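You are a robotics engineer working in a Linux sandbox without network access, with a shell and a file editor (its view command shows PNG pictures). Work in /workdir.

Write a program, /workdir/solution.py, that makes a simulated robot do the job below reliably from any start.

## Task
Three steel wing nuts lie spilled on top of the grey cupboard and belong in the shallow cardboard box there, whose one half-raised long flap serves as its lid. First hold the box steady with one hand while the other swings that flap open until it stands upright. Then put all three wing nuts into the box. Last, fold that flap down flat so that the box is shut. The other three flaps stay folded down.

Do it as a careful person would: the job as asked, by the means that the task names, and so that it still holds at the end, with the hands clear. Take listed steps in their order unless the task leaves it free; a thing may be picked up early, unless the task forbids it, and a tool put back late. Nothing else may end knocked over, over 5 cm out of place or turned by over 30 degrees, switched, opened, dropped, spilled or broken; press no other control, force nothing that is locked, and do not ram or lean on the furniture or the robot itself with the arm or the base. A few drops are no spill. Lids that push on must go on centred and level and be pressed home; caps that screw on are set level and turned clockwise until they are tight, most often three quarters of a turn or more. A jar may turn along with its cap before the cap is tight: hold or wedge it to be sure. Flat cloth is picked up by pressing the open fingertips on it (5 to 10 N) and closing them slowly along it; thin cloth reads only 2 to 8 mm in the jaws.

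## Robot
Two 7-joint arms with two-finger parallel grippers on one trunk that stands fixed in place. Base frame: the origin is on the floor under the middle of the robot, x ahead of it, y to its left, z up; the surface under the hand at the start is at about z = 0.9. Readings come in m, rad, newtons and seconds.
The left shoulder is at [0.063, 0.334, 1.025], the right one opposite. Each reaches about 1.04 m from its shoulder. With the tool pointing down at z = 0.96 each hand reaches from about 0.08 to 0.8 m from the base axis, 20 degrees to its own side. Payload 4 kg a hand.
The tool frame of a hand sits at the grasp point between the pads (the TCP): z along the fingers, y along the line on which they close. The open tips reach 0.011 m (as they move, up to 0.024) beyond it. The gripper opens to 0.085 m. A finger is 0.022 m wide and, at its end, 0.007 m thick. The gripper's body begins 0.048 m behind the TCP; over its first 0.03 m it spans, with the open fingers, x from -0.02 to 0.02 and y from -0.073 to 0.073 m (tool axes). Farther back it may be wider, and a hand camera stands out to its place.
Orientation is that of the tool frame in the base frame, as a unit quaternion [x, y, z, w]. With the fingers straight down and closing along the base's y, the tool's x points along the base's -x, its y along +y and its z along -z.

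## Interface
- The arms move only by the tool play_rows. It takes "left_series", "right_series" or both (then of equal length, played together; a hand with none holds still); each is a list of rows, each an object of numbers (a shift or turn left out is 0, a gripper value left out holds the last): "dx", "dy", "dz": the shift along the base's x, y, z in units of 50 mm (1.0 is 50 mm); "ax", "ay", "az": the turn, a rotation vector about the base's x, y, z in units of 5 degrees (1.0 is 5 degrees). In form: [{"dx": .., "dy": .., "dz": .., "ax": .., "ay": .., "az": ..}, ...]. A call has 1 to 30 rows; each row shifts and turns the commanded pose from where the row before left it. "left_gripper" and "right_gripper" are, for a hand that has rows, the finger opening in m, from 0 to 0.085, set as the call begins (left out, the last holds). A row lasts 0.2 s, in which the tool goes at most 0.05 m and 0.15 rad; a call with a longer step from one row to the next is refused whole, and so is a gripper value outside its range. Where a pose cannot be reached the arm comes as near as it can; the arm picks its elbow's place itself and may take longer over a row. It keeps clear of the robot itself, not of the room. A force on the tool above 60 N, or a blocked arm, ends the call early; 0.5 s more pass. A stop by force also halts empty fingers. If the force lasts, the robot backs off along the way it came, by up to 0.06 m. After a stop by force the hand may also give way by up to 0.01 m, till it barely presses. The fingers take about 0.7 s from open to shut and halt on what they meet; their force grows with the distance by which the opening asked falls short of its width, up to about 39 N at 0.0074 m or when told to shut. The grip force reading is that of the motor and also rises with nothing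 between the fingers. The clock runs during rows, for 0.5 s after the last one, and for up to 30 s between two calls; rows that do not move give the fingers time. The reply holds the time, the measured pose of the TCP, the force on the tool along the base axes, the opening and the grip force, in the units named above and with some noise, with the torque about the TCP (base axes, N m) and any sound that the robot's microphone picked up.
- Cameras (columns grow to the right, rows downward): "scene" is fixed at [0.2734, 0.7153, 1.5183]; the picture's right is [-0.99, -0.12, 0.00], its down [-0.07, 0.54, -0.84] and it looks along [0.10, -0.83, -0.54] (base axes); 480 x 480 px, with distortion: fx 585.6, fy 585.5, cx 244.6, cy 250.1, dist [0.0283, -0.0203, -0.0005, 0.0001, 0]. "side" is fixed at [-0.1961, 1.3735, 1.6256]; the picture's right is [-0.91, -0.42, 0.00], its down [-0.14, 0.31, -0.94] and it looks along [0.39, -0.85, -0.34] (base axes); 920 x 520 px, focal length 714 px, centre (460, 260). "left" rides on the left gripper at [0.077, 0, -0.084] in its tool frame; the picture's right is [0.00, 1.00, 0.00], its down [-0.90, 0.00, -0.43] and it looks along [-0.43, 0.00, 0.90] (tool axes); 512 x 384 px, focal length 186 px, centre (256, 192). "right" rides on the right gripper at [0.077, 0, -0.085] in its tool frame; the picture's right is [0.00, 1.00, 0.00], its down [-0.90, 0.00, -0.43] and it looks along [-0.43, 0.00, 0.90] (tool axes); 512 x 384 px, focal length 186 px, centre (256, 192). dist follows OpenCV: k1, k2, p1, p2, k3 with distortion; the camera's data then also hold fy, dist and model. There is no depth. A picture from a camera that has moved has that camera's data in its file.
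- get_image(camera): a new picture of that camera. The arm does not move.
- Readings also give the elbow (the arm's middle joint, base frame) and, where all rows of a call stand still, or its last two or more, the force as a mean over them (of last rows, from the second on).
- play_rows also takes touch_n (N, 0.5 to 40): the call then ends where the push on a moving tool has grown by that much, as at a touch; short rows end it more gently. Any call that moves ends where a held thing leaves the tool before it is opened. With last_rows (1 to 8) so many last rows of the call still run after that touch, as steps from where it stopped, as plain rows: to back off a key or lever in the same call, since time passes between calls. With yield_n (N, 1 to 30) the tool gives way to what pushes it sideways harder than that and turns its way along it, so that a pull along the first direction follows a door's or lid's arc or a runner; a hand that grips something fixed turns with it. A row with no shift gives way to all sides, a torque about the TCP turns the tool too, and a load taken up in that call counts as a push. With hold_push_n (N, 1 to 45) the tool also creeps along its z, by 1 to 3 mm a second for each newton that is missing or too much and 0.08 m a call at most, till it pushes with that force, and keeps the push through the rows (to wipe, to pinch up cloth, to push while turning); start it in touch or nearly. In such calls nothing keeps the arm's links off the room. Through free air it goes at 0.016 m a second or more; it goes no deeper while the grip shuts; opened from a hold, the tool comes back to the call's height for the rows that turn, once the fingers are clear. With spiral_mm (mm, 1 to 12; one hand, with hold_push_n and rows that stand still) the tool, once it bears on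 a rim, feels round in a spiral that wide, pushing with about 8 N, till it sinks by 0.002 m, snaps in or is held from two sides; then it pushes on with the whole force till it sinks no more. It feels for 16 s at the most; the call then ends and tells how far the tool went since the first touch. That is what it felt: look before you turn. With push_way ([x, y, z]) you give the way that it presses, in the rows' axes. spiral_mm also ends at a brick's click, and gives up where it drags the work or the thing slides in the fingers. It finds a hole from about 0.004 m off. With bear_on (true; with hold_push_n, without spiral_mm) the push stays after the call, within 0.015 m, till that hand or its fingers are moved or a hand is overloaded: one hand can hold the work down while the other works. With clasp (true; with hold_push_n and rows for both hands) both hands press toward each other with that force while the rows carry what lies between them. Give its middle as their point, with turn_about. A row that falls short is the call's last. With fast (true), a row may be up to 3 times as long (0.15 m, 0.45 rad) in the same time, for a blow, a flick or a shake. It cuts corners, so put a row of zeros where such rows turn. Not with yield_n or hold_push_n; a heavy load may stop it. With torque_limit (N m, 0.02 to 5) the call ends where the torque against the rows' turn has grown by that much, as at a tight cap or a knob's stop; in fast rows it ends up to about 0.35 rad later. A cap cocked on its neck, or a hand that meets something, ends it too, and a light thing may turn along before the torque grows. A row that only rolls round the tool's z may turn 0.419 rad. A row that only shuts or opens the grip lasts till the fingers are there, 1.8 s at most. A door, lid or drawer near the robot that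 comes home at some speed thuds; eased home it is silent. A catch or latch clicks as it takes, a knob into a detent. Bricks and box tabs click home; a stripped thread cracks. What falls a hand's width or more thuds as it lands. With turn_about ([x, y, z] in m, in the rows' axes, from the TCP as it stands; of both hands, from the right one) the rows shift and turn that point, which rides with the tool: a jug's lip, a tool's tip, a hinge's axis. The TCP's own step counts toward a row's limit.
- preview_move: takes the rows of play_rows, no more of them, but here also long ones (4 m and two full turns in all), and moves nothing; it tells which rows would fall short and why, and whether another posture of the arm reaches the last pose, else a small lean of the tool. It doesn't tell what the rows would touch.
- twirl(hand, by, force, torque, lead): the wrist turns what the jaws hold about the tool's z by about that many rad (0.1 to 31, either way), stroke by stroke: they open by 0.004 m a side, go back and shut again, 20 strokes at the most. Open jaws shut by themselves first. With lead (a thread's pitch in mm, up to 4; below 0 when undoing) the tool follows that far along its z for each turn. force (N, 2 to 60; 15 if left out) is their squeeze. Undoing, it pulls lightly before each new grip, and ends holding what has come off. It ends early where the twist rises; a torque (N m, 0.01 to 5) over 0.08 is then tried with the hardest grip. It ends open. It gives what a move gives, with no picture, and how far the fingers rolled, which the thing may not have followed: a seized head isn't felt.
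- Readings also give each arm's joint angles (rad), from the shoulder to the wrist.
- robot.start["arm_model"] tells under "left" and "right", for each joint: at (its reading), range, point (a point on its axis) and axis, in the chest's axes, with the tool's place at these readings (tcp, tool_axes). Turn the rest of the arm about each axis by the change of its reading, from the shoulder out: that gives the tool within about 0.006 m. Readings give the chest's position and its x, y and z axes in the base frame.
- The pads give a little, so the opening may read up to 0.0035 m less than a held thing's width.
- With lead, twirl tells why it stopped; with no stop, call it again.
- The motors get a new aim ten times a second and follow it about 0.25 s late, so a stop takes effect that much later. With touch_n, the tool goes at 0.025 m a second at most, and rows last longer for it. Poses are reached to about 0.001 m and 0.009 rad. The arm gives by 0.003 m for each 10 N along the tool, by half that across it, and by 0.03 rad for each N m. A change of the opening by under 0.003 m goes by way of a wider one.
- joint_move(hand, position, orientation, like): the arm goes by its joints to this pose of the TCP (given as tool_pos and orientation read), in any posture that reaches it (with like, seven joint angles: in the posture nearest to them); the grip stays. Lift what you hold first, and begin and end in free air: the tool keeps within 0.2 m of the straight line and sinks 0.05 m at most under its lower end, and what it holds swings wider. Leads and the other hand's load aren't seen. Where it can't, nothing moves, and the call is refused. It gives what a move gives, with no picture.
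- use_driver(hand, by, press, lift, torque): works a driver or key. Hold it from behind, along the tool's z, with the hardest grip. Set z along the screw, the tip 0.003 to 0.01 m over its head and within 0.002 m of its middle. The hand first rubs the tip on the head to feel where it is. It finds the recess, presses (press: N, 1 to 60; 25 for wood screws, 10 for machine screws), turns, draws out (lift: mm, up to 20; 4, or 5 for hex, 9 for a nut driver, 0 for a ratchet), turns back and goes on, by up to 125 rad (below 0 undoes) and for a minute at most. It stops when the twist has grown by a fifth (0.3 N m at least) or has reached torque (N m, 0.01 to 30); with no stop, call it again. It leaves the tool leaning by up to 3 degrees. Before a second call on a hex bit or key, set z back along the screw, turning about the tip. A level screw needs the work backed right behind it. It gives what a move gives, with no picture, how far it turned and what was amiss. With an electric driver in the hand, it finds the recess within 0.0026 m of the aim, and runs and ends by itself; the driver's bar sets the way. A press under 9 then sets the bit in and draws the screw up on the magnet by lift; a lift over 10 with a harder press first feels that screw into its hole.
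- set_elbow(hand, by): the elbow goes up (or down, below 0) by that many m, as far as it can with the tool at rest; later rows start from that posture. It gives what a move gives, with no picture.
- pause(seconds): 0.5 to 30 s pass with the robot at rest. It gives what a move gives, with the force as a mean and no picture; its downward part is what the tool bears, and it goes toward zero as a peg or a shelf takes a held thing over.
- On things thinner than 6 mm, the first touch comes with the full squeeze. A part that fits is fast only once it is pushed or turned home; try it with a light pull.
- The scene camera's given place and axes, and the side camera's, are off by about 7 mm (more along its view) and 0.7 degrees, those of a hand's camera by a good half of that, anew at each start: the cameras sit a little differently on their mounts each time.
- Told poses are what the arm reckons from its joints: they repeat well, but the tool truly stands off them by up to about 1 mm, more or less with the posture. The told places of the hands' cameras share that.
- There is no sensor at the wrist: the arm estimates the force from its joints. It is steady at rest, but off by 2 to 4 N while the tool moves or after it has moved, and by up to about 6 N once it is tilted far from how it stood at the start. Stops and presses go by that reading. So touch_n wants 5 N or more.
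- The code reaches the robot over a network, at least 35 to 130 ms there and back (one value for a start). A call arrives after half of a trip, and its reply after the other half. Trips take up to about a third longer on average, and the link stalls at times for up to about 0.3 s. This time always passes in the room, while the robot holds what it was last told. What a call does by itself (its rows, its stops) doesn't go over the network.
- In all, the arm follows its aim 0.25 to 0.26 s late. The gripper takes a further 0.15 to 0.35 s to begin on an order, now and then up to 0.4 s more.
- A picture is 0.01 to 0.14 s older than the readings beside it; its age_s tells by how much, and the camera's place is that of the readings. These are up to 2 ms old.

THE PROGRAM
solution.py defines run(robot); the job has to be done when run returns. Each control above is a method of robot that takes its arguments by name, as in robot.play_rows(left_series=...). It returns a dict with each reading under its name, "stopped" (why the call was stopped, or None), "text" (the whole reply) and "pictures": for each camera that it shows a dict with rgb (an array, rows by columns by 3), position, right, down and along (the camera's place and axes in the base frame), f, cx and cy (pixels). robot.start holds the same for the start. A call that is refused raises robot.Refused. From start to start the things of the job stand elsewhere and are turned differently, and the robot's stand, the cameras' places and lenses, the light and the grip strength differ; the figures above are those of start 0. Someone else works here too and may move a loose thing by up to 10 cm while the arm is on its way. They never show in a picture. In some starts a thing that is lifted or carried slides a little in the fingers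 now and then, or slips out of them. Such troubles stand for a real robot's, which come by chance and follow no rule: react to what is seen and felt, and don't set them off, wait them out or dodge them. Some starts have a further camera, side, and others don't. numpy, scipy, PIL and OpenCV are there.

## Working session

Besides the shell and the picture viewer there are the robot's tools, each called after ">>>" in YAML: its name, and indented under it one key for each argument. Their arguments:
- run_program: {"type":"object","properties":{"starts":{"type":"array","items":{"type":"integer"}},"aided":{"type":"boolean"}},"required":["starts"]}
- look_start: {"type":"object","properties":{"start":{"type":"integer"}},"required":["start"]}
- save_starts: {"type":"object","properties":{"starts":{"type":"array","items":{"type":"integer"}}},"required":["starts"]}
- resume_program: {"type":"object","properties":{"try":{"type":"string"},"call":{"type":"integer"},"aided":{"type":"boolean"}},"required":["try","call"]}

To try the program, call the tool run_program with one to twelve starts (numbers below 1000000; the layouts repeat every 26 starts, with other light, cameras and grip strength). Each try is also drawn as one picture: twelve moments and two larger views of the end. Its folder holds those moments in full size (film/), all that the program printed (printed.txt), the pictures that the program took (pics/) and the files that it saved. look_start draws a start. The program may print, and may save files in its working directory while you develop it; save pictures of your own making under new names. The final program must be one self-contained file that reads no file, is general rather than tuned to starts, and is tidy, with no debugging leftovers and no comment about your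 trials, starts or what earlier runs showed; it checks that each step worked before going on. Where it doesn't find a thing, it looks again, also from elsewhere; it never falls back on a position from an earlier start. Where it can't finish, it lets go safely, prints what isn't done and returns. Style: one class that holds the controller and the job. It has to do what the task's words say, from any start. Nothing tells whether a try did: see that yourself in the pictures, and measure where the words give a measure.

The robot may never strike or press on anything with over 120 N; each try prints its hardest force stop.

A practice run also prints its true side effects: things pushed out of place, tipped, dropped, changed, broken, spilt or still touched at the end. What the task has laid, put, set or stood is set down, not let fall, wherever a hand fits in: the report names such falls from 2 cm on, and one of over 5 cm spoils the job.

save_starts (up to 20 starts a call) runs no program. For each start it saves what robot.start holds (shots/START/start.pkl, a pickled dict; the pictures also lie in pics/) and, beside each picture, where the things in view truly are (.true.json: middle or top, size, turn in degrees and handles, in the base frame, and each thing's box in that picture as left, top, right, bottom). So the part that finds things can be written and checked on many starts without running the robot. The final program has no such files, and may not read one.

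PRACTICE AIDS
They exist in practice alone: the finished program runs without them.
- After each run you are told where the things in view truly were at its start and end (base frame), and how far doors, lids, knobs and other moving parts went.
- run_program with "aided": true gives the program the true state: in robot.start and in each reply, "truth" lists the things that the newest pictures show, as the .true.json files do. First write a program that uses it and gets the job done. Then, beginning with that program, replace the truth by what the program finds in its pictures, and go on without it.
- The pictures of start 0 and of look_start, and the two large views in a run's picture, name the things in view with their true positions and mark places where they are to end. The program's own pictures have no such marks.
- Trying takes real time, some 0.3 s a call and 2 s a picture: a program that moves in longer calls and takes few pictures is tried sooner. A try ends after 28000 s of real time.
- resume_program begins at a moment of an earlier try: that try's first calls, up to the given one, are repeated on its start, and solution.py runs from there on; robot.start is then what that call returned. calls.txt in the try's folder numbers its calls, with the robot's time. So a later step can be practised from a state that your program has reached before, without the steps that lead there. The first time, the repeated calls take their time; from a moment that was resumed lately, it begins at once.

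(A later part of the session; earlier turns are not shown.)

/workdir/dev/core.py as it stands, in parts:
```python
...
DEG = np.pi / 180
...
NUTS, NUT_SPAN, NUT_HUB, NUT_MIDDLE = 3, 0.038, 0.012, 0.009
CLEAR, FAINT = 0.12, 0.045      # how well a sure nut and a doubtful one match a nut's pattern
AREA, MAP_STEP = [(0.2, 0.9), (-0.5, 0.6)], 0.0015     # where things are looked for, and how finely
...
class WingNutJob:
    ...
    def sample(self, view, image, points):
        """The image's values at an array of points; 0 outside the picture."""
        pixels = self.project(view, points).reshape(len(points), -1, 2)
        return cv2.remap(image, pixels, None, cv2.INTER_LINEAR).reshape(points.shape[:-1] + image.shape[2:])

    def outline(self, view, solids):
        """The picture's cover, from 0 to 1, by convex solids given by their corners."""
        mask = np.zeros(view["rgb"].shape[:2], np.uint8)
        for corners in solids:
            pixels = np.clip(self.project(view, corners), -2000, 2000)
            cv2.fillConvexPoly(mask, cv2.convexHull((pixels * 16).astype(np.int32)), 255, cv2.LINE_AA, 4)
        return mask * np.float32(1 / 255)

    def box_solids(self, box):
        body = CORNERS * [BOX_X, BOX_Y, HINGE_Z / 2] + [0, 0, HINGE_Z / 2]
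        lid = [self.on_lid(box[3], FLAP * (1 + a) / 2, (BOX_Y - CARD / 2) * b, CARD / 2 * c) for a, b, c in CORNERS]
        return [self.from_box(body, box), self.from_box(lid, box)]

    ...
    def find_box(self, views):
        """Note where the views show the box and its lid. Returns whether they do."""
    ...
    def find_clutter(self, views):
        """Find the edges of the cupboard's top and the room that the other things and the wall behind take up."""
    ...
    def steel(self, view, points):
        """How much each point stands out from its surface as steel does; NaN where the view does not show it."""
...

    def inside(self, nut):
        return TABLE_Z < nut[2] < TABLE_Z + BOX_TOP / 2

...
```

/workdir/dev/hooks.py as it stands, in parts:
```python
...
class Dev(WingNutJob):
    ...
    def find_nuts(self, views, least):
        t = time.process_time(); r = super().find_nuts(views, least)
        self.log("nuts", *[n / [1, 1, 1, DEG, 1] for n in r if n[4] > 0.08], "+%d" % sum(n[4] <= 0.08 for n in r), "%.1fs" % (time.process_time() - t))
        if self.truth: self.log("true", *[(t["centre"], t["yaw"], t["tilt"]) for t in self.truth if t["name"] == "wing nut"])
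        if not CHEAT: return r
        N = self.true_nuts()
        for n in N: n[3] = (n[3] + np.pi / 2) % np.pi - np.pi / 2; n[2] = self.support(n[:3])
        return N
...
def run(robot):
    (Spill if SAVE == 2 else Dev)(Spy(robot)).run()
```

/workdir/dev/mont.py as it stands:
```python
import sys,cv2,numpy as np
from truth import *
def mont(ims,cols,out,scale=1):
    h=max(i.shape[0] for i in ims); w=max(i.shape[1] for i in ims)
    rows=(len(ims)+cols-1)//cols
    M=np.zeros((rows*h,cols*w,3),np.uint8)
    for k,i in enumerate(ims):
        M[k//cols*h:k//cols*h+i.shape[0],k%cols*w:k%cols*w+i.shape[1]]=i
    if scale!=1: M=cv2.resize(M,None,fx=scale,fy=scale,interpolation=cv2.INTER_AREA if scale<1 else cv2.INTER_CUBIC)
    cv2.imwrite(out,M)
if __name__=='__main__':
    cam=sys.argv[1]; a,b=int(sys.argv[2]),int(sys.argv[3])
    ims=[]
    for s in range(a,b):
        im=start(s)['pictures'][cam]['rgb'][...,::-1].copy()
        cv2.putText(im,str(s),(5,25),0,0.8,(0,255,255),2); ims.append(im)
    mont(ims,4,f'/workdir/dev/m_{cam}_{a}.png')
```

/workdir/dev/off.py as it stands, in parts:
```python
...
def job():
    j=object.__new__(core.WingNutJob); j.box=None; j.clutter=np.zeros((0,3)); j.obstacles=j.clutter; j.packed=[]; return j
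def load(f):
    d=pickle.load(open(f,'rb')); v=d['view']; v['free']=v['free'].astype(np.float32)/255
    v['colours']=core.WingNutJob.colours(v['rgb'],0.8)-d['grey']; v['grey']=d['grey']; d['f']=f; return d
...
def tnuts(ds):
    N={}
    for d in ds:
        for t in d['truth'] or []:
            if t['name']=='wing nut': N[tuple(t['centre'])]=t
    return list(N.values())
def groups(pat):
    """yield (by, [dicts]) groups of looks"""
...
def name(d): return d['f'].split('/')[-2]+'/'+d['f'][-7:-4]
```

```bash
cd /workdir; cat dev/off.py; cat dev/nut2.py; cat dev/nut3.py
```

```text
import pickle,glob,sys,cv2,importlib,numpy as np,time
import core
from core import *
from mont import mont
np.set_printoptions(precision=3,suppress=True,linewidth=200)
def job():
    j=object.__new__(core.WingNutJob); j.box=None; j.clutter=np.zeros((0,3)); j.obstacles=j.clutter; j.packed=[]; return j
def load(f):
    d=pickle.load(open(f,'rb')); v=d['view']; v['free']=v['free'].astype(np.float32)/255
    v['colours']=core.WingNutJob.colours(v['rgb'],0.8)-d['grey']; v['grey']=d['grey']; d['f']=f; return d
def tbox(d):
    T=d['truth'] or []
    b=[t for t in T if t['name']=='sample carton' and 'centre' in t]; l=[t['now'] for t in T if 'front flap' in t['name']]
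    if not b or not l: return None
    return np.array([*b[0]['centre'][:2],(b[0]['yaw']-90)*DEG,l[0]*DEG])
def tnuts(ds):
    N={}
    for d in ds:
        for t in d['truth'] or []:
            if t['name']=='wing nut': N[tuple(t['centre'])]=t
    return list(N.values())
def groups(pat):
    """yield (by, [dicts]) groups of looks"""
    for run in sorted(glob.glob('/workdir/runs/'+pat)):
        g=[]
        for f in sorted(glob.glob(run+'/v*.pkl')):
            d=load(f)
            if d['by']=='survey':
                g.append(d)
                if len(g)==7: yield 'survey',g; g=[]
            else: yield d['by'],[d]
def name(d): return d['f'].split('/')[-2]+'/'+d['f'][-7:-4]
from off import *
import collections
from multiprocessing import Pool
pat=sys.argv[1]
def work(run):
  R=[]; j=job()
  for by,g in groups(run.split('/')[-1]):
    if by not in('survey','pick','look_into_box','place'): continue
    j.box=g[0]['box']
    if by=='survey':
        j.find_box([d['view'] for d in g])
        j.find_clutter([d['view'] for d in g])
        if j.box[3]>20*DEG: continue
    N=j.find_nuts([d['view'] for d in g],0.03); T=tnuts(g); used=set()
    h=g[0]['view']['hand']
    for t in T:
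        c=np.array(t['centre']); 
        if c[2]>1.0: continue
        kind='in' if 0.914<c[2]<0.95 else 'top' if c[2]>0.95 else 'table'
        if by=='pick' and np.linalg.norm(c[:2]-g[0]['poses'][h][:2])>0.04: kind+='-other'
        if by in('look_into_box','place') and kind!='in': kind+='-other'
        if t['tilt']>20: kind+='-tilt'
        d=[np.linalg.norm(n[:2]-c[:2]) for n in N]
        if d and min(d)<0.015:
            k=int(np.argmin(d)); used.add(k); n=N[k]
            R.append((by,kind,n[4],min(d)*1e3,abs((n[3]/DEG-t['yaw']+90)%180-90),name(g[0]),c))
        else: R.append((by,kind,0,np.nan,np.nan,name(g[0]),c))
    F=[n for k,n in enumerate(N) if k not in used]
    if by in('look_into_box','place'): F=[n for n in F if j.inside(n)]
    if by=='pick': F=[n for n in F if np.linalg.norm(n[:2]-g[0]['poses'][h][:2])<0.13]
    R.append((by,'false',F[0][4] if F else 0,len(F),0,name(g[0]),F[0][:3] if F else None))
  return R
if __name__=='__main__':
  R=sum(Pool(2).map(work,sorted(glob.glob('/workdir/runs/'+pat))),[])
  D=collections.defaultdict(list)
  for r in R: D[r[:2]].append(r[2:])
  for k,v in sorted(D.items()):
    s=np.array([x[0] for x in v]); v.sort(key=lambda x:x[0],reverse=k[1]=='false')
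    print(k,len(v),'score',np.percentile(s,[0,10,50,90,100]),'err %.1f/%.1f yaw %.0f/%.0f'%(np.nanmean([x[1] for x in v]+[np.nan]),np.nanmax([x[1] for x in v]+[0]),np.nanmean([x[2] for x in v]+[np.nan]),np.nanmax([x[2] for x in v]+[0])))
    if 'other' not in k[1] and k!=('survey','in'):
      for x in v[:3]: print('       %.3f'%x[0],x[3],x[4])
from off import *
from multiprocessing import Pool
pat=sys.argv[1]; th=float(sys.argv[2])
def work(run):
  R=[]; j=job()
  for by,g in groups(run.split('/')[-1]):
    if by not in('survey','pick','look_into_box','place'): continue
    j.box=g[0]['box']
    if by=='survey':
        j.find_box([d['view'] for d in g])
        j.find_clutter([d['view'] for d in g])
        if j.box[3]>20*DEG: continue
    h=g[0]['view']['hand']
    N=j.find_nuts([d['view'] for d in g],0.03); T=tnuts(g)
    for n in N:
        if n[4]<th or any(np.linalg.norm(n[:2]-t['centre'][:2])<0.015 for t in T): continue
        if by in('look_into_box','place') and not j.inside(n): continue
        if by=='pick' and np.linalg.norm(n[:2]-g[0]['poses'][h][:2])>0.13: continue
        v=min((d['view'] for d in g),key=lambda v:np.linalg.norm(v['position'][:2]-n[:2]))
        P=n[:3]+np.stack(np.meshgrid(np.arange(-40,40)*MAP_STEP,np.arange(-40,40)*MAP_STEP,0.009,indexing='ij'),-1)[:,:,0]
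        a=np.clip(j.sample(v,v['rgb'],P)[...,::-1]*1.6,0,255).astype(np.uint8)
        c=np.pad(j.debug[0],40); i,k=int(round((n[0]-AREA[0][0])/MAP_STEP)),int(round((n[1]-AREA[1][0])/MAP_STEP))
        b=cv2.cvtColor(np.clip(c[i:i+80,k:k+80]*600,0,255).astype(np.uint8),cv2.COLOR_GRAY2BGR)
        im=cv2.resize(np.hstack([a,b]),None,fx=1.5,fy=1.5); cv2.putText(im,'%s %.2f %s'%(by[:4],n[4],name(g[0]).replace('_start',' ')),(2,12),0,.42,(0,255,255)); cv2.putText(im,'%.2f %.2f'%tuple(n[:2]),(2,115),0,.42,(0,255,255))
        R.append((by,n[4],run,np.round(n[:2]/0.03),im))
  return R
if __name__=='__main__':
  R=sum(Pool(2).map(work,sorted(glob.glob('/workdir/runs/'+pat))),[])
  R.sort(key=lambda r:(r[0],-r[1])); U={}
  for r in R: U.setdefault((r[0],r[2],tuple(r[3])),r)
  print(len(R),len(U)); ims=[]
  for by in('survey','pick','look_into_box','place'): ims+=[r[4] for r in U.values() if r[0]==by][:24]
  mont(ims,6,'a.png')
```

```bash
cd /workdir; awk '$1>147 && $1<166' runs/009_start13/log.txt | cut -c1-260; echo; awk '$1>62 && $1<76' runs/009_start48/log.txt | cut -c1-260
```

```text
 148.4   play left 5 0.085 None [ 0.369  0.291  1.201  5.199  0.216 19.943] w 0.0852 F [0.4, 1.7, -0.4] J [-0.2 -0.1 -0.3  1.4 -0.   1.7  2.7] E1.45 
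 148.4   play right 5 0.085 None [ 0.39  -0.07   1.2    9.984  0.01   0.115] w 0.0852 F [1.4, -0.4, -0.6] J [ 0.5  0.2 -0.4  1.2  0.2  1.7  2.3] E1.44 
 148.4 look 33 left
 148.4 look 34 right
 148.4 box 7 [ 0.676 -0.103  0.363 42.789] match 0.99 true ([0.674, -0.101], 1.0, [45.0]) 0.3s
 148.4 nuts [  0.559  -0.06    0.9   -67.5     0.155] [ 0.548  0.168  0.9   15.     0.155] [ 0.446 -0.063  0.9   82.5    0.093] [  0.482   0.424   0.9   -75.      0.09 ] [ 0.547 -0.288  0.9   22.5    0.082] +3 0.9s
 148.4 true ([0.56, -0.062, 0.91], 108.0, 0) ([0.194, 0.026, 0.052], -74.0, 90) ([0.549, 0.164, 0.905], 158.0, 114)
 148.4 grasp left [  0.194   0.026   0.9   -74.      0.2  ] 2.5 [  0.194   0.026   0.926  -0.      0.    106.   ] w0.034 room 0.050 0.0s
 148.4 grasp right [  0.194   0.026   0.9   -74.      0.2  ] 2.1 [  0.194   0.026   0.926   0.      0.    -74.   ] w0.034 room 0.050 0.0s
 152.2   play left 3 None None [ 0.281  0.33   1.2    0.137 -0.437 34.913] w 0.0852 F [0.7, 1.3, 0.3] J [-0.3 -0.2 -0.2  1.5 -0.   1.8  2.6] E1.44 
 152.2   play right 8 None None [  0.28   -0.33    1.199  -0.259   0.322 -35.166] w 0.0852 F [0.2, -1.1, -0.2] J [ 0.1 -0.2  0.1  1.5  0.   1.8  2.5] E1.44 
 152.2 parked [-0.3 -0.2 -0.2  1.5 -0.   1.8  2.6] [ 0.1 -0.2  0.1  1.5  0.   1.8  2.5]
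 152.2 grasp right [  0.194   0.026   0.9   -74.      0.2  ] 1.3 [  0.194   0.026   0.926   0.      0.    -74.   ] w0.034 room 0.050 0.0s
 155.2   play right 11 0.034 None [  0.195   0.027   0.986  -0.115  -0.344 -73.74 ] w 0.0337 F [1.2, -1.5, -0.2] J [ 0.7  0.3 -0.6  1.8  0.2  1.1  0.4] E1.43 
 155.2 look 35 right
 155.2 nuts +0 0.4s
 155.2 true ([0.56, -0.062, 0.91], 108.0, 0) ([0.194, 0.026, 0.052], -74.0, 90) ([0.549, 0.164, 0.905], 158.0, 114)
 155.2 grasp right [  0.194   0.026   0.9   -74.      0.2  ] 0.7 [  0.194   0.026   0.926   0.      0.    -74.   ] w0.034 room 0.050 0.0s
 157.0   play right 4 0.034 None [  0.195   0.026   0.961  -0.047  -0.252 -74.152] w 0.0337 F [0.9, -2.1, 0.0] J [ 0.7  0.3 -0.6  1.8  0.2  1.1  0.4] E1.42 
 159.2   play right 8 None 8 [  0.193   0.026   0.925   0.207   0.274 -74.152] w 0.0337 F [1.0, -2.3, -0.1] J [ 0.8  0.4 -0.6  1.9  0.3  0.9  0.4] E1.42 
 161.3   play right 5 0 None [  0.193   0.026   0.925   0.207   0.274 -74.152] w 0.0 F [1.0, -1.6, 0.4] J [ 0.8  0.4 -0.6  1.9  0.3  0.9  0.4] E1.42 
 163.6   play right 5 0.034 None [  0.193   0.026   0.925   0.207   0.274 -74.152] w 0.034 F [1.1, -2.3, 0.1] J [ 0.8  0.4 -0.6  1.9  0.3  0.9  0.4] E1.42 
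 165.1   play right 5 None None [  0.194   0.026   0.986  -0.205   0.299 -74.152] w 0.034 F [1.1, -1.3, 0.1] J [ 0.7  0.3 -0.6  1.8  0.2  1.1  0.4] E1.43 
 165.1 PICKED False 0.034
 165.1 grasp left [  0.549   0.164   0.9   -22.      0.2  ] 5.0 [ 0.545  0.164  0.927 11.911 -1.462 -7.   ] w0.036 room 0.015 0.0s
 165.1 grasp right [  0.549   0.164   0.9   -22.      0.2  ] 9.3 [ 0.542  0.165  0.928 23.821 -2.925 -7.   ] w0.036 room 0.022 0.0s

  62.6   play left 3 None None [ 0.473 -0.095  0.952 -0.357  0.31  70.05 ] w 0.0122 F [-0.7, -2.0, 0.4] J [ 0.6  0.8 -0.4  1.   0.3  1.4  1. ] E1.32 
  62.6 PICKED True 0.0122
  64.9   play left 5 None None [ 0.52   0.057  1.02   0.275 14.059 69.814] w 0.0122 F [-0.6, -1.5, 1.2] J [ 0.5  0.7 -0.3  1.   0.4  1.6  1.1] E1.35 
  67.1   play left 5 0.04 None [ 0.52   0.057  1.019  0.275 14.059 69.814] w 0.0401 F [0.2, -1.2, 0.9] J [ 0.5  0.7 -0.3  1.   0.4  1.6  1.1] E1.35  heard: thud
  67.1 grasp left [  0.405   0.246   0.9   -37.      0.2  ] 9.7 [  0.4     0.246   0.929  14.398  -0.833 143.   ] w0.034 room 0.013 0.0s
  67.1 grasp right [  0.405   0.246   0.9   -37.      0.2  ] 7.3 [  0.4     0.246   0.929  14.398  -0.833 -37.   ] w0.034 room 0.013 0.0s
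  70.7   play left 11 None None [ 0.281  0.331  1.2   -0.179  0.184 35.166] w 0.0401 F [-1.9, -3.2, -0.9] J [-0.2 -0.2 -0.1  1.5 -0.   1.8  2.6] E1.44 
  70.7 parked [-0.2 -0.2 -0.1  1.5 -0.   1.8  2.6] [-0.  -0.2 -0.   1.5 -0.   1.8  2.5]
  70.7 grasp right [  0.405   0.246   0.9   -37.      0.2  ] 7.3 [  0.4     0.246   0.929  14.398  -0.833 -37.   ] w0.034 room 0.013 0.0s
  75.2   play right 16 0.034 None [  0.382   0.229   0.994  14.313  -1.068 -37.272] w 0.034 F [-0.4, -0.7, -0.6] J [ 1.   0.8 -0.5  0.8  0.6  1.5  1.1] E1.31  right hand out of reach, approached as far as the arm can: row 16 (row 16: the arm would meet the oth
  75.2 PICKED False 0.034
```

```bash
cd /workdir/dev; cat > nut4.py <<'E'
from off import *
from multiprocessing import Pool
pat=sys.argv[1]
def work(run):
  R=[]; j=job()
  for by,g in groups(run.split('/')[-1]):
    if by not in('survey','pick'): continue
    j.box=g[0]['box']
    if by=='survey':
        j.find_box([d['view'] for d in g]); j.find_clutter([d['view'] for d in g]); continue
    v=g[0]['view']; h=v['hand']; p=g[0]['poses'][h]
    T=[t for t in tnuts(g) if t['centre'][2]>0.8 and np.linalg.norm(np.array(t['centre'][:2])-p[:2])<0.04]
    if not T: continue
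    t=T[0]; c=np.array(t['centre'])
    N=j.find_nuts([v],0.03)
    if not N: continue
    n=min(N,key=lambda n:np.linalg.norm(n[:2]-c[:2]))
    e=n[:2]-c[:2]; yw=t['yaw']*DEG
    al,ac=e@[np.cos(yw),np.sin(yw)],e@[-np.sin(yw),np.cos(yw)]
    P=np.r_[c[:2],0.9]+np.stack(np.meshgrid(np.arange(-40,40)*.001,np.arange(-40,40)*.001,0.009,indexing='ij'),-1)[:,:,0]
    a=np.clip(j.sample(v,v['rgb'],P)[...,::-1]*1.5,0,255).astype(np.uint8)
    b=cv2.cvtColor(np.clip(np.nan_to_num(j.steel(v,P))*500,0,255).astype(np.uint8),cv2.COLOR_GRAY2BGR)
    ims=[]
    for im in (a,b):
        im=cv2.resize(im,None,fx=2,fy=2,interpolation=cv2.INTER_CUBIC); ims.append(im)
    im=ims[1]
    for q,y,col in((c[:2],yw,(0,255,0)),(n[:2],n[3],(0,0,255))):
        q=(q-c[:2])*2000+80.5; d=np.array([np.cos(y),np.sin(y)])*38
        cv2.line(im,tuple(np.int32(q-d)[::-1].tolist()),tuple(np.int32(q+d)[::-1].tolist()),col,1); cv2.circle(im,tuple(np.int32(q)[::-1].tolist()),3,col,-1)
    im=np.hstack(ims); cv2.putText(im,'%s t%d %.2f e%.0f,%.0f y%.0f'%(name(g[0]).replace('_start',' '),t['tilt'],n[4],al*1e3,ac*1e3,(n[3]/DEG-t['yaw']+90)%180-90),(2,12),0,.42,(0,255,255))
    R.append((np.linalg.norm(e),t['tilt'],im))
  return R
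if __name__=='__main__':
  R=sum(Pool(2).map(work,sorted(glob.glob('/workdir/runs/'+pat))),[])
  R.sort(key=lambda r:-r[0])
  A=[r for r in R if r[1]<20]; B=[r for r in R if r[1]>=20]
  print(len(A),len(B),np.round([r[0]*1e3 for r in A]),np.round([r[0]*1e3 for r in B]))
  mont([r[2] for r in A[:20]]+[r[2] for r in B[:15]],5,'a.png')
E
python3 nut4.py '00[679]*'
```

```text
74 8 [12.  9.  9.  7.  7.  7.  6.  6.  6.  6.  5.  5.  5.  5.  5.  5.  5.  5.  4.  4.  4.  4.  4.  4.  4.  4.  4.  4.  4.  4.  4.  3.  3.  3.  3.  3.  3.  3.  3.  3.  3.  3.  3.  3.  3.  3.  3.  3.  2.
  2.  2.  2.  2.  2.  2.  1.  1.  1.  1.  1.  1.  1.  1.  1.  1.  1.  1.  1.  1.  1.  1.  1.  1.  1.] [14. 11. 11.  7.  5.  5.  4.  2.]
```

View /workdir/dev/a.png

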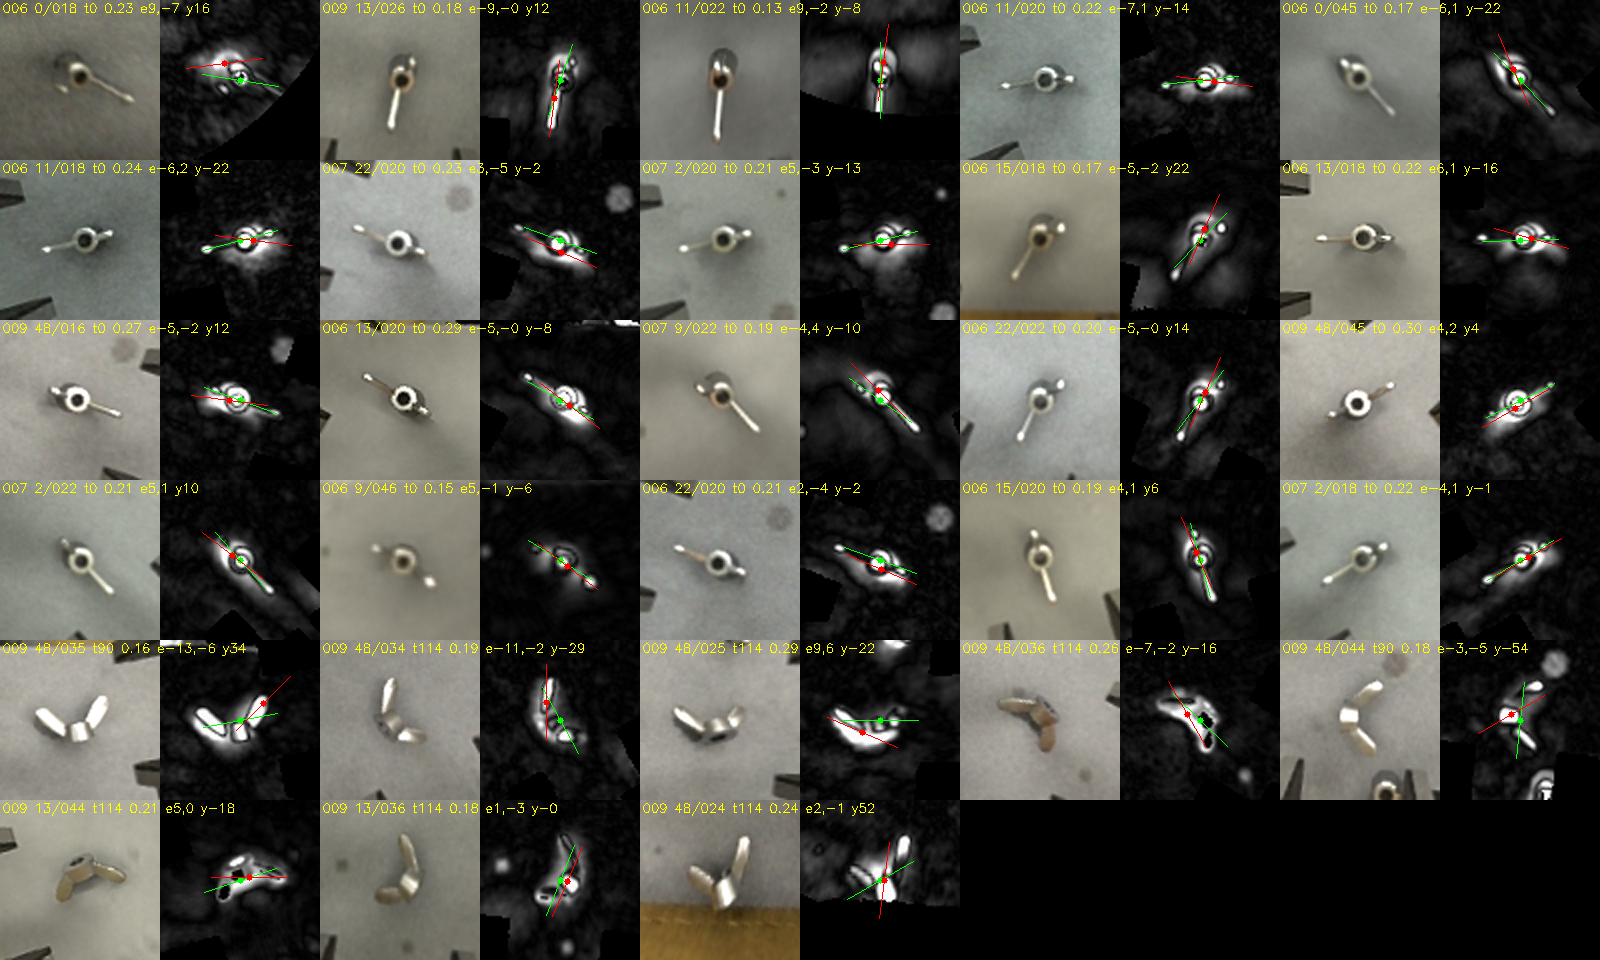

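```bash
cd /workdir/dev; python3 - <<'E'
s=open('core.py').read()
new='''    def pin_down(self, view, nut):
        """A nut's exact place in a close view: from its hole and wing edges if it stands, else from its V shape."""
        steps = np.arange(-16, 16.1, 0.8) / 1000
        middles = nut[:3] + np.array(list(itertools.product(steps, steps, [0])))
        angles = np.arange(0, 360, 6) * DEG
        along = np.c_[np.cos(angles), np.sin(angles), 0 * angles]
        across, up = np.roll(along, -15, 0), np.array([0, 0, 1])
        bright = view["colours"][..., 0]
        hole, rim = (self.sample(view, bright, middles[:, None] + radius * along[::5] + HUB_HEIGHT * up) for radius in (0.0012, 0.0046))
        depth = np.sort(rim)[:, 1:5].mean(1) - hole.mean(1)
        self.dbg = depth.max()
        if depth.max() > 0.2:
            middle = middles[depth.argmax()]
            edges = np.stack([middle + r * along + z * up for r, z in np.linspace((0.009, 0.013), (0.018, 0.0195), 8)], 1)
            sides = [self.sample(view, bright, edges + off * across[:, None]) for off in (-0.0025, 0, 0.0025)]
            ridge = np.clip(sides[1] - (sides[0] + sides[2]) / 2, 0, 0.4).mean(1)
            return np.r_[middle, angles[(ridge[:30] + ridge[30:]).argmax()], nut[4]]
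        fine = cv2.GaussianBlur(np.abs(bright - cv2.GaussianBlur(bright, (0, 0), 3)), (0, 0), 1)
        shape = [(side * u, 0.9 * u - 0.008) for u in np.linspace(0.002, 0.017, 6) for side in (-1, 1)]
        fit = sum(np.minimum(self.sample(view, fine, middles[:, None] + u * along + v * across + 0.005 * up), 0.15) for u, v in shape)
        middle, angle = np.unravel_index(fit.argmax(), fit.shape)
        return np.r_[middles[middle], angles[angle] % np.pi, nut[4]]

    def inside(self, nut):'''
s=s.replace("    def inside(self, nut):",new)
s=s.replace("CLEAR, FAINT =","HUB_HEIGHT = 0.009\nCLEAR, FAINT =")
open('core.py','w').write(s)
s=open('nut4.py').read()
s=s.replace("    e=n[:2]-c[:2];","    n=j.pin_down(v,n); n[4]=j.dbg\n    e=n[:2]-c[:2];")
s=s.replace("R.append((np.linalg.norm(e),t['tilt'],im))","cam=(v['position']-c)[:2]; cam/=np.linalg.norm(cam); ye=(n[3]/DEG-t['yaw']+90)%180-90\n    R.append((np.linalg.norm(e)+abs(ye)*3e-4,t['tilt'],im,j.dbg,e@cam*1e3,np.linalg.norm(e)*1e3,ye))")
s=s.replace("  print(len(A),len(B),np.round([r[0]*1e3 for r in A]),np.round([r[0]*1e3 for r in B]))","  for X in (A,B): print(len(X)); print(np.percentile([r[3:] for r in X],[0,5,50,95,100],axis=0).T)")
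open('nut4.py','w').write(s)
E
python3 nut4.py '00[679]*'
```

```text
74
[[ 0.323  0.401  0.724  1.532  1.793]
 [-2.203 -1.318 -0.627  1.845  2.445]
 [ 0.283  0.49   1.129  2.266  2.5  ]
 [-4.    -3.     1.     2.     3.   ]]
8
[[  0.132   0.141   0.258   0.513   0.622]
 [-13.249 -11.959   1.844   2.372   2.394]
 [  2.256   2.573   6.311  16.366  18.071]
 [-20.    -19.3    -2.     53.8    72.   ]]
```

View /workdir/dev/a.png

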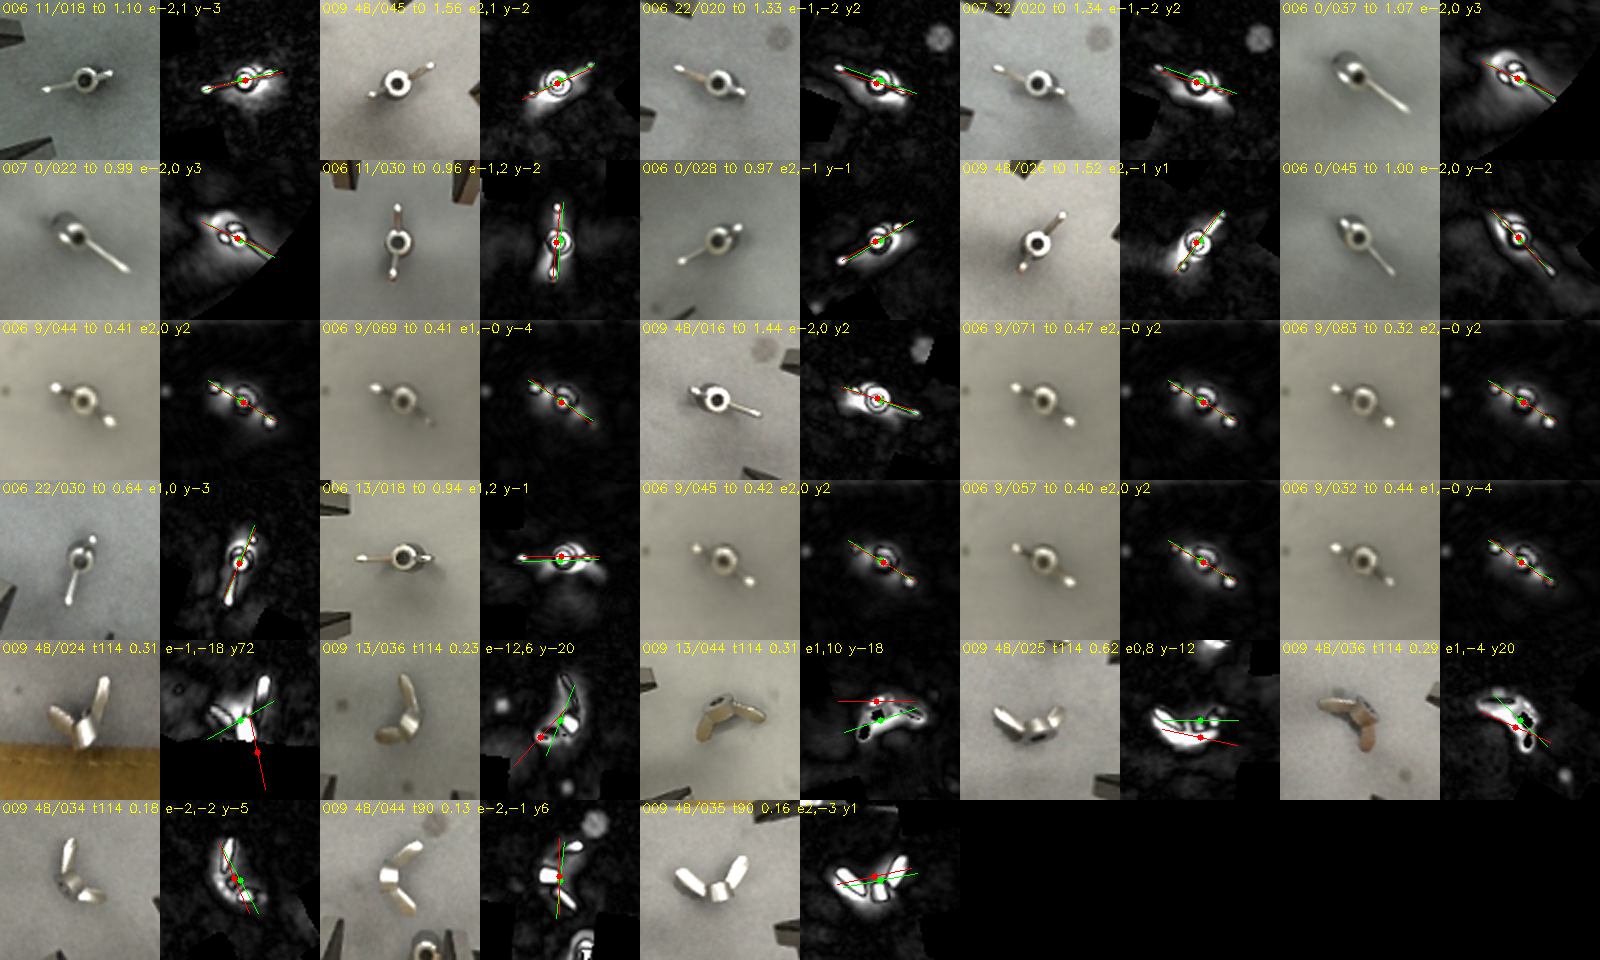

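```bash
cd /workdir/dev; python3 - <<'E'
import re
s=open('core.py').read()
a=s.index("    def pin_down"); b=s.index("    def inside(self, nut)")
new='''    def pin_down(self, view, nut):
        """A nut's exact place in a close view: from its hole and wing edges if it stands, else from its V shape."""
        steps = np.arange(-16, 16.1, 0.8) / 1000
        middles = nut[:3] + np.array(list(itertools.product(steps, steps, [0])))
        angles = np.arange(0, 360, 6) * DEG
        along = np.c_[np.cos(angles), np.sin(angles), 0 * angles]
        across, up = np.roll(along, -15, 0), np.array([0, 0, 1])
        bright = view["colours"][..., 0]
        detail = np.minimum(cv2.GaussianBlur(np.abs(bright - cv2.GaussianBlur(bright, (0, 0), 3)), (0, 0), 1), 0.15)

        hole, rim = (self.sample(view, bright, middles[:, None] + r * along[::5] + NUT_MIDDLE * up) for r in (0.0012, 0.0046))
        depth = np.sort(rim)[:, 1:5].mean(1) - hole.mean(1)
        hub = middles[depth.argmax()]
        edges = np.stack([hub + r * along + z * up for r, z in np.linspace((0.009, 0.013), (0.018, 0.0195), 8)], 1)
        left, on, right = (self.sample(view, bright, edges + off * across[:, None]) for off in (-0.0025, 0, 0.0025))
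        ridge = np.clip(on - (left + right) / 2, 0, 0.4).mean(1).reshape(2, -1).mean(0)

        shape = [(side * u, 0.9 * u - 0.008) for u in np.linspace(0.002, 0.017, 6) for side in (-1, 1)]
        fit = np.mean([self.sample(view, detail, middles[:, None] + u * along + v * across + 0.005 * up) for u, v in shape], 0)
        middle, angle = np.unravel_index(fit.argmax(), fit.shape)
        k = ridge.argmax()
        own = np.r_[self.sample(view, detail, edges)[[k, k + 30], ::2].ravel(), self.sample(view, detail, hub + 0.004 * along[None, ::15] + NUT_MIDDLE * up).ravel()].mean()
        self.dbg = depth.max(), ridge.max(), fit.max(), own, np.linalg.norm(hub - nut[:3]), np.linalg.norm(hub - middles[middle])
        self.both = np.r_[hub, angles[ridge.argmax()], nut[4]], np.r_[middles[middle], angles[angle] % np.pi, nut[4]]
        return self.both[0]

'''
s=s[:a]+new+s[b:]
s=s.replace("HUB_HEIGHT = 0.009\n","")
open('core.py','w').write(s)
E
cat > nut5.py <<'E'
from off import *
from multiprocessing import Pool
pat=sys.argv[1]
def work(run):
  R=[]; j=job()
  for by,g in groups(run.split('/')[-1]):
    if by not in('survey','pick'): continue
    j.box=g[0]['box']
    if by=='survey':
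        j.find_box([d['view'] for d in g]); j.find_clutter([d['view'] for d in g]); continue
    v=g[0]['view']; h=v['hand']; p=g[0]['poses'][h]
    T=[t for t in tnuts(g) if t['centre'][2]>0.8 and np.linalg.norm(np.array(t['centre'][:2])-p[:2])<0.07]
    N=j.find_nuts([v],0.03)
    if not N: continue
    for t in T:
      c=np.array(t['centre'])
      n=min(N,key=lambda n:np.linalg.norm(n[:2]-c[:2]))
      if np.linalg.norm(n[:2]-c[:2])>0.02: continue
      R.append((v,n,t,name(g[0])))
  return R
if __name__=='__main__':
  R=sum(Pool(2).map(work,sorted(glob.glob('/workdir/runs/'+pat))),[])
  pickle.dump(R,open('close.pkl','wb')); print(len(R))
E
python3 nut5.py '00[679]*'; cat > nut6.py <<'E'
from off import *
j=job(); R=pickle.load(open('close.pkl','rb')); A=[]
def err(n,t): return np.linalg.norm(n[:2]-t['centre'][:2])*1e3, abs((n[3]/DEG-t['yaw']+90)%180-90)
for v,n,t,nm in R:
    m=j.pin_down(v,n); row=np.r_[j.dbg,j.dbg[0]/j.dbg[2],j.dbg[3]/j.dbg[2],err(j.both[0],t),err(j.both[1],t),err(m,t)]
    if t['tilt']>20: print(nm,t['tilt'],t['centre'][2],row)
    else: A.append(row)
print(np.percentile(A,[0,5,50,95,100],axis=0))
E
python3 nut6.py
```

```text
85
009_start13/036 114 0.905 [ 0.231  0.056  0.135  0.076  0.016  0.016  1.714  0.562 13.201 20.     2.717  2.    13.201 20.   ]
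009_start13/044 114 0.905 [ 0.31   0.036  0.089  0.046  0.01   0.016  3.477  0.511  9.688 18.    10.937 24.     9.688 18.   ]
009_start48/024 114 0.905 [ 0.305  0.135  0.15   0.102  0.017  0.012  2.041  0.684 18.071 72.     5.946 60.    18.071 72.   ]
009_start48/025 114 0.905 [ 0.622  0.12   0.144  0.089  0.009  0.008  4.321  0.622  8.402 12.     4.652  0.     8.402 12.   ]
009_start48/034 114 0.905 [ 0.179  0.204  0.144  0.09   0.01   0.007  1.24   0.625 10.218 35.     3.929  5.    10.218 35.   ]
009_start48/035 90 0.906 [ 0.158  0.118  0.15   0.109  0.012  0.004  1.055  0.727  3.712 25.     3.178  1.     3.712 25.   ]
009_start48/036 114 0.905 [ 0.285  0.108  0.107  0.09   0.008  0.006  2.66   0.837  4.22  20.     2.309 10.     4.22  20.   ]
009_start48/044 90 0.906 [ 0.132  0.133  0.133  0.082  0.006  0.009  0.993  0.619 10.791 42.     2.256  6.    10.791 42.   ]
[[ 0.323  0.059  0.102  0.099  0.     0.     2.657  0.824  0.283  0.     0.583  0.     0.283  0.   ]
 [ 0.403  0.076  0.107  0.118  0.001  0.     3.287  0.913  0.38   0.     0.832  1.8    0.38   0.   ]
 [ 0.779  0.192  0.118  0.137  0.004  0.002  6.234  1.146  1.082  2.     2.267 12.     1.082  2.   ]
 [ 1.525  0.279  0.149  0.147  0.006  0.013 12.187  1.24   2.258  4.    12.113 65.6    2.258  4.   ]
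 [ 1.793  0.306  0.15   0.15   0.011  0.018 15.538  1.255  2.5   79.    17.042 89.     2.5   79.   ]]
```

```bash
cd /workdir/dev; python3 - <<'E'
s=open('core.py').read()
a=s.index("    def pin_down"); b=s.index("    def inside(self, nut)")
new='''    def pin_down(self, view, nut):
        """A nut's exact place in a close view: by its hole and wing edges if it stands, by its V shape if it lies."""
        steps, angles = np.linspace(-0.016, 0.016, 41), np.arange(0, 360, 6) * DEG
        middles = nut[:3] + np.array(list(itertools.product(steps, steps, [0])))
        along = np.c_[np.cos(angles), np.sin(angles), 0 * angles]
        across, up = np.roll(along, -15, 0), np.array([0, 0, 1])
        bright = view["colours"][..., 0]
        box_edge = cv2.morphologyEx(self.outline(view, self.box_solids(self.box)), cv2.MORPH_GRADIENT, np.ones((13, 13)))
        detail = cv2.GaussianBlur(np.abs(bright - cv2.GaussianBlur(bright, (0, 0), 3)), (0, 0), 1)
        detail = np.minimum(detail, 0.15) * view["free"] * (1 - 0.8 * box_edge)

        ring = NUT_MIDDLE * up + np.multiply.outer([0.0012, 0.0046], along[::5])
        hole, rim = (self.sample(view, bright, middles[:, None] + circle) for circle in ring)
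        hub = middles[(np.sort(rim)[:, 1:5].mean(1) - hole.mean(1)).argmax()]
        wings = np.stack([hub + r * along + z * up for r, z in np.linspace((0.009, 0.013), (0.018, 0.0195), 8)], 1)
        left, on, right = (self.sample(view, bright, wings + off * across[:, None]) for off in (-0.0025, 0, 0.0025))
        turn = np.clip(on - (left + right) / 2, 0, 0.4).mean(1).reshape(2, -1).mean(0).argmax()
        standing = self.sample(view, detail, np.hstack([wings[turn::30], [hub + ring[1, ::3]] * 2])).mean()

        vee = [u * along + (0.9 * abs(u) - 0.008) * across + 0.005 * up for u in np.linspace(-0.017, 0.017, 12)]
        lying = np.mean([self.sample(view, detail, middles[:, None] + point) for point in vee], 0)
        self.dbg = standing, lying.max(), standing / lying.max()
        if standing > 0.86 * lying.max():
            return np.r_[hub, angles[turn], nut[4]]
        middle, turn = np.unravel_index(lying.argmax(), lying.shape)
        return np.r_[middles[middle], angles[turn] % np.pi, nut[4]]

'''
s=s[:a]+new+s[b:]
open('core.py','w').write(s)
s=open('nut5.py').read()
s=s.replace("R.append((v,n,t,name(g[0])))","R.append((v,n,t,name(g[0]),j.box))")
open('nut5.py','w').write(s)
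E
python3 nut5.py '00[679]*'; cat > nut6.py <<'E'
from off import *
j=job(); R=pickle.load(open('close.pkl','rb')); A=[]
def err(n,t): return np.linalg.norm(n[:2]-t['centre'][:2])*1e3, abs((n[3]/DEG-t['yaw']+90)%180-90)
for v,n,t,nm,j.box in R:
    t0=time.time(); m=j.pin_down(v,n); row=np.r_[j.dbg,err(n,t),err(m,t),time.time()-t0]
    if t['tilt']>20 or row[5]>3 or row[6]>8 or row[2]<0.92: print(nm,t['tilt'],t['centre'],row)
    if t['tilt']<20: A.append(row)
print(np.percentile(A,[0,5,50,95,100],axis=0))
E
python3 nut6.py
```

```text
85
006_start0/026 0 [0.388, 0.123, 0.91] [ 0.097  0.121  0.798  4.95  16.     0.583  1.     0.05 ]
006_start9/022 0 [0.57, -0.153, 0.918] [0.134 0.15  0.892 1.414 2.5   1.02  1.    0.058]
006_start9/023 0 [0.57, -0.153, 0.918] [0.133 0.149 0.89  1.118 2.5   1.044 1.    0.059]
006_start9/024 0 [0.57, -0.153, 0.918] [0.129 0.149 0.866 1.414 2.5   1.414 1.    0.058]
007_start0/018 0 [0.405, 0.057, 0.91] [ 0.105  0.117  0.892  3.536 13.5    0.707  3.     0.054]
007_start0/018 0 [0.388, 0.123, 0.91] [ 0.125  0.136  0.918  2.828 16.     0.566  1.     0.054]
009_start13/027 0 [0.538, -0.267, 0.91] [ 0.114  0.137  0.83   2.236  1.5    7.518 42.     0.054]
009_start13/036 114 [0.549, 0.164, 0.905] [0.073 0.135 0.54  3.536 0.5   2.717 2.    0.056]
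009_start13/044 114 [0.443, -0.14, 0.905] [ 0.039  0.089  0.445  4.743 18.     3.912  6.     0.056]
009_start48/024 114 [0.554, -0.106, 0.905] [ 0.024  0.137  0.177  2.    52.5    4.472  0.     0.053]
009_start48/025 114 [0.455, 0.229, 0.905] [ 0.09   0.142  0.633 10.817 22.5    4.025  6.     0.055]
009_start48/034 114 [0.395, -0.163, 0.905] [ 0.088  0.144  0.609 11.402 29.     3.162  5.     0.055]
009_start48/035 90 [0.387, -0.078, 0.906] [ 0.104  0.15   0.695 14.3   34.     1.334  7.     0.054]
009_start48/036 114 [0.56, 0.138, 0.905] [ 0.087  0.108  0.804  7.159 16.     2.202  4.     0.053]
009_start48/044 90 [0.473, -0.083, 0.906] [ 0.078  0.133  0.584  5.408 54.     3.041  6.     0.053]
009_start48/044 0 [0.511, -0.07, 0.91] [ 0.062  0.12   0.514  5.315 19.     5.162 52.     0.054]
[[ 0.062  0.103  0.514  0.5    0.     0.283  0.     0.048]
 [ 0.111  0.108  0.885  0.5    0.9    0.511  0.     0.05 ]
 [ 0.133  0.118  1.106  2.915  4.     1.14   2.     0.055]
 [ 0.143  0.147  1.203  6.619 18.2    2.322  4.     0.057]
 [ 0.147  0.15   1.213 11.673 22.5    7.518 52.     0.072]]
```

```bash
cd /workdir/dev; cat clut.py; python3 nut3.py '009*' 0.1
```

```text
from off import *
ims=[]; seen=set()
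for by,g in groups(sys.argv[1]):
    run=name(g[0]).split('/')[0]
    if by!='survey' or run in seen or name(g[0]).endswith('001'): continue
    seen.add(run); j=job(); j.box=g[0]['box']; V=[d['view'] for d in g]; j.find_box(V)
    t=time.time(); j.find_clutter(V); print(run,j.top,len(j.clutter),time.time()-t)
    cells,taken,feet,clear=j.debug
    h=(taken*np.arange(1,taken.shape[2]+1)).max(2); K=6
    im=cv2.applyColorMap((h*10).astype(np.uint8),cv2.COLORMAP_TURBO); im[h==0]=(60,60,60); im[(h==0)&(clear[...,0]>=2)]=(130,130,130)
    im=cv2.resize(im,None,fx=K,fy=K,interpolation=cv2.INTER_NEAREST)
    px=lambda x,y:(int(((y-AREA[1][0])/.01+.5)*K),int(((x-AREA[0][0])/.01+.5)*K))
    for x,y,_ in j.feet: cv2.circle(im,px(x,y),1,(0,0,0),-1)
    T={(t['name'],str(t.get('centre'))):t for d in g for t in d['truth'] or []}
    for t in T.values():
        if t['name'] in('measuring jug','glue remover spray','funnel','gear oil bottle','wing nut'):
            c=t['centre']; s=np.array(t['size'])/2
            if t['name']=='wing nut': cv2.circle(im,px(*c[:2]),6,(0,0,255),1)
            else: cv2.rectangle(im,px(c[0]-s[1],c[1]-s[0]),px(c[0]+s[1],c[1]+s[0]),(255,255,255),1)
    cv2.putText(im,run,(5,15),0,.5,(0,255,255)); ims.append(im[:400,330:])
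    ims[-1]=ims[-1].copy(); cv2.putText(ims[-1],run,(5,15),0,.5,(0,255,255))
mont(ims,5,'a.png')
11 9
```

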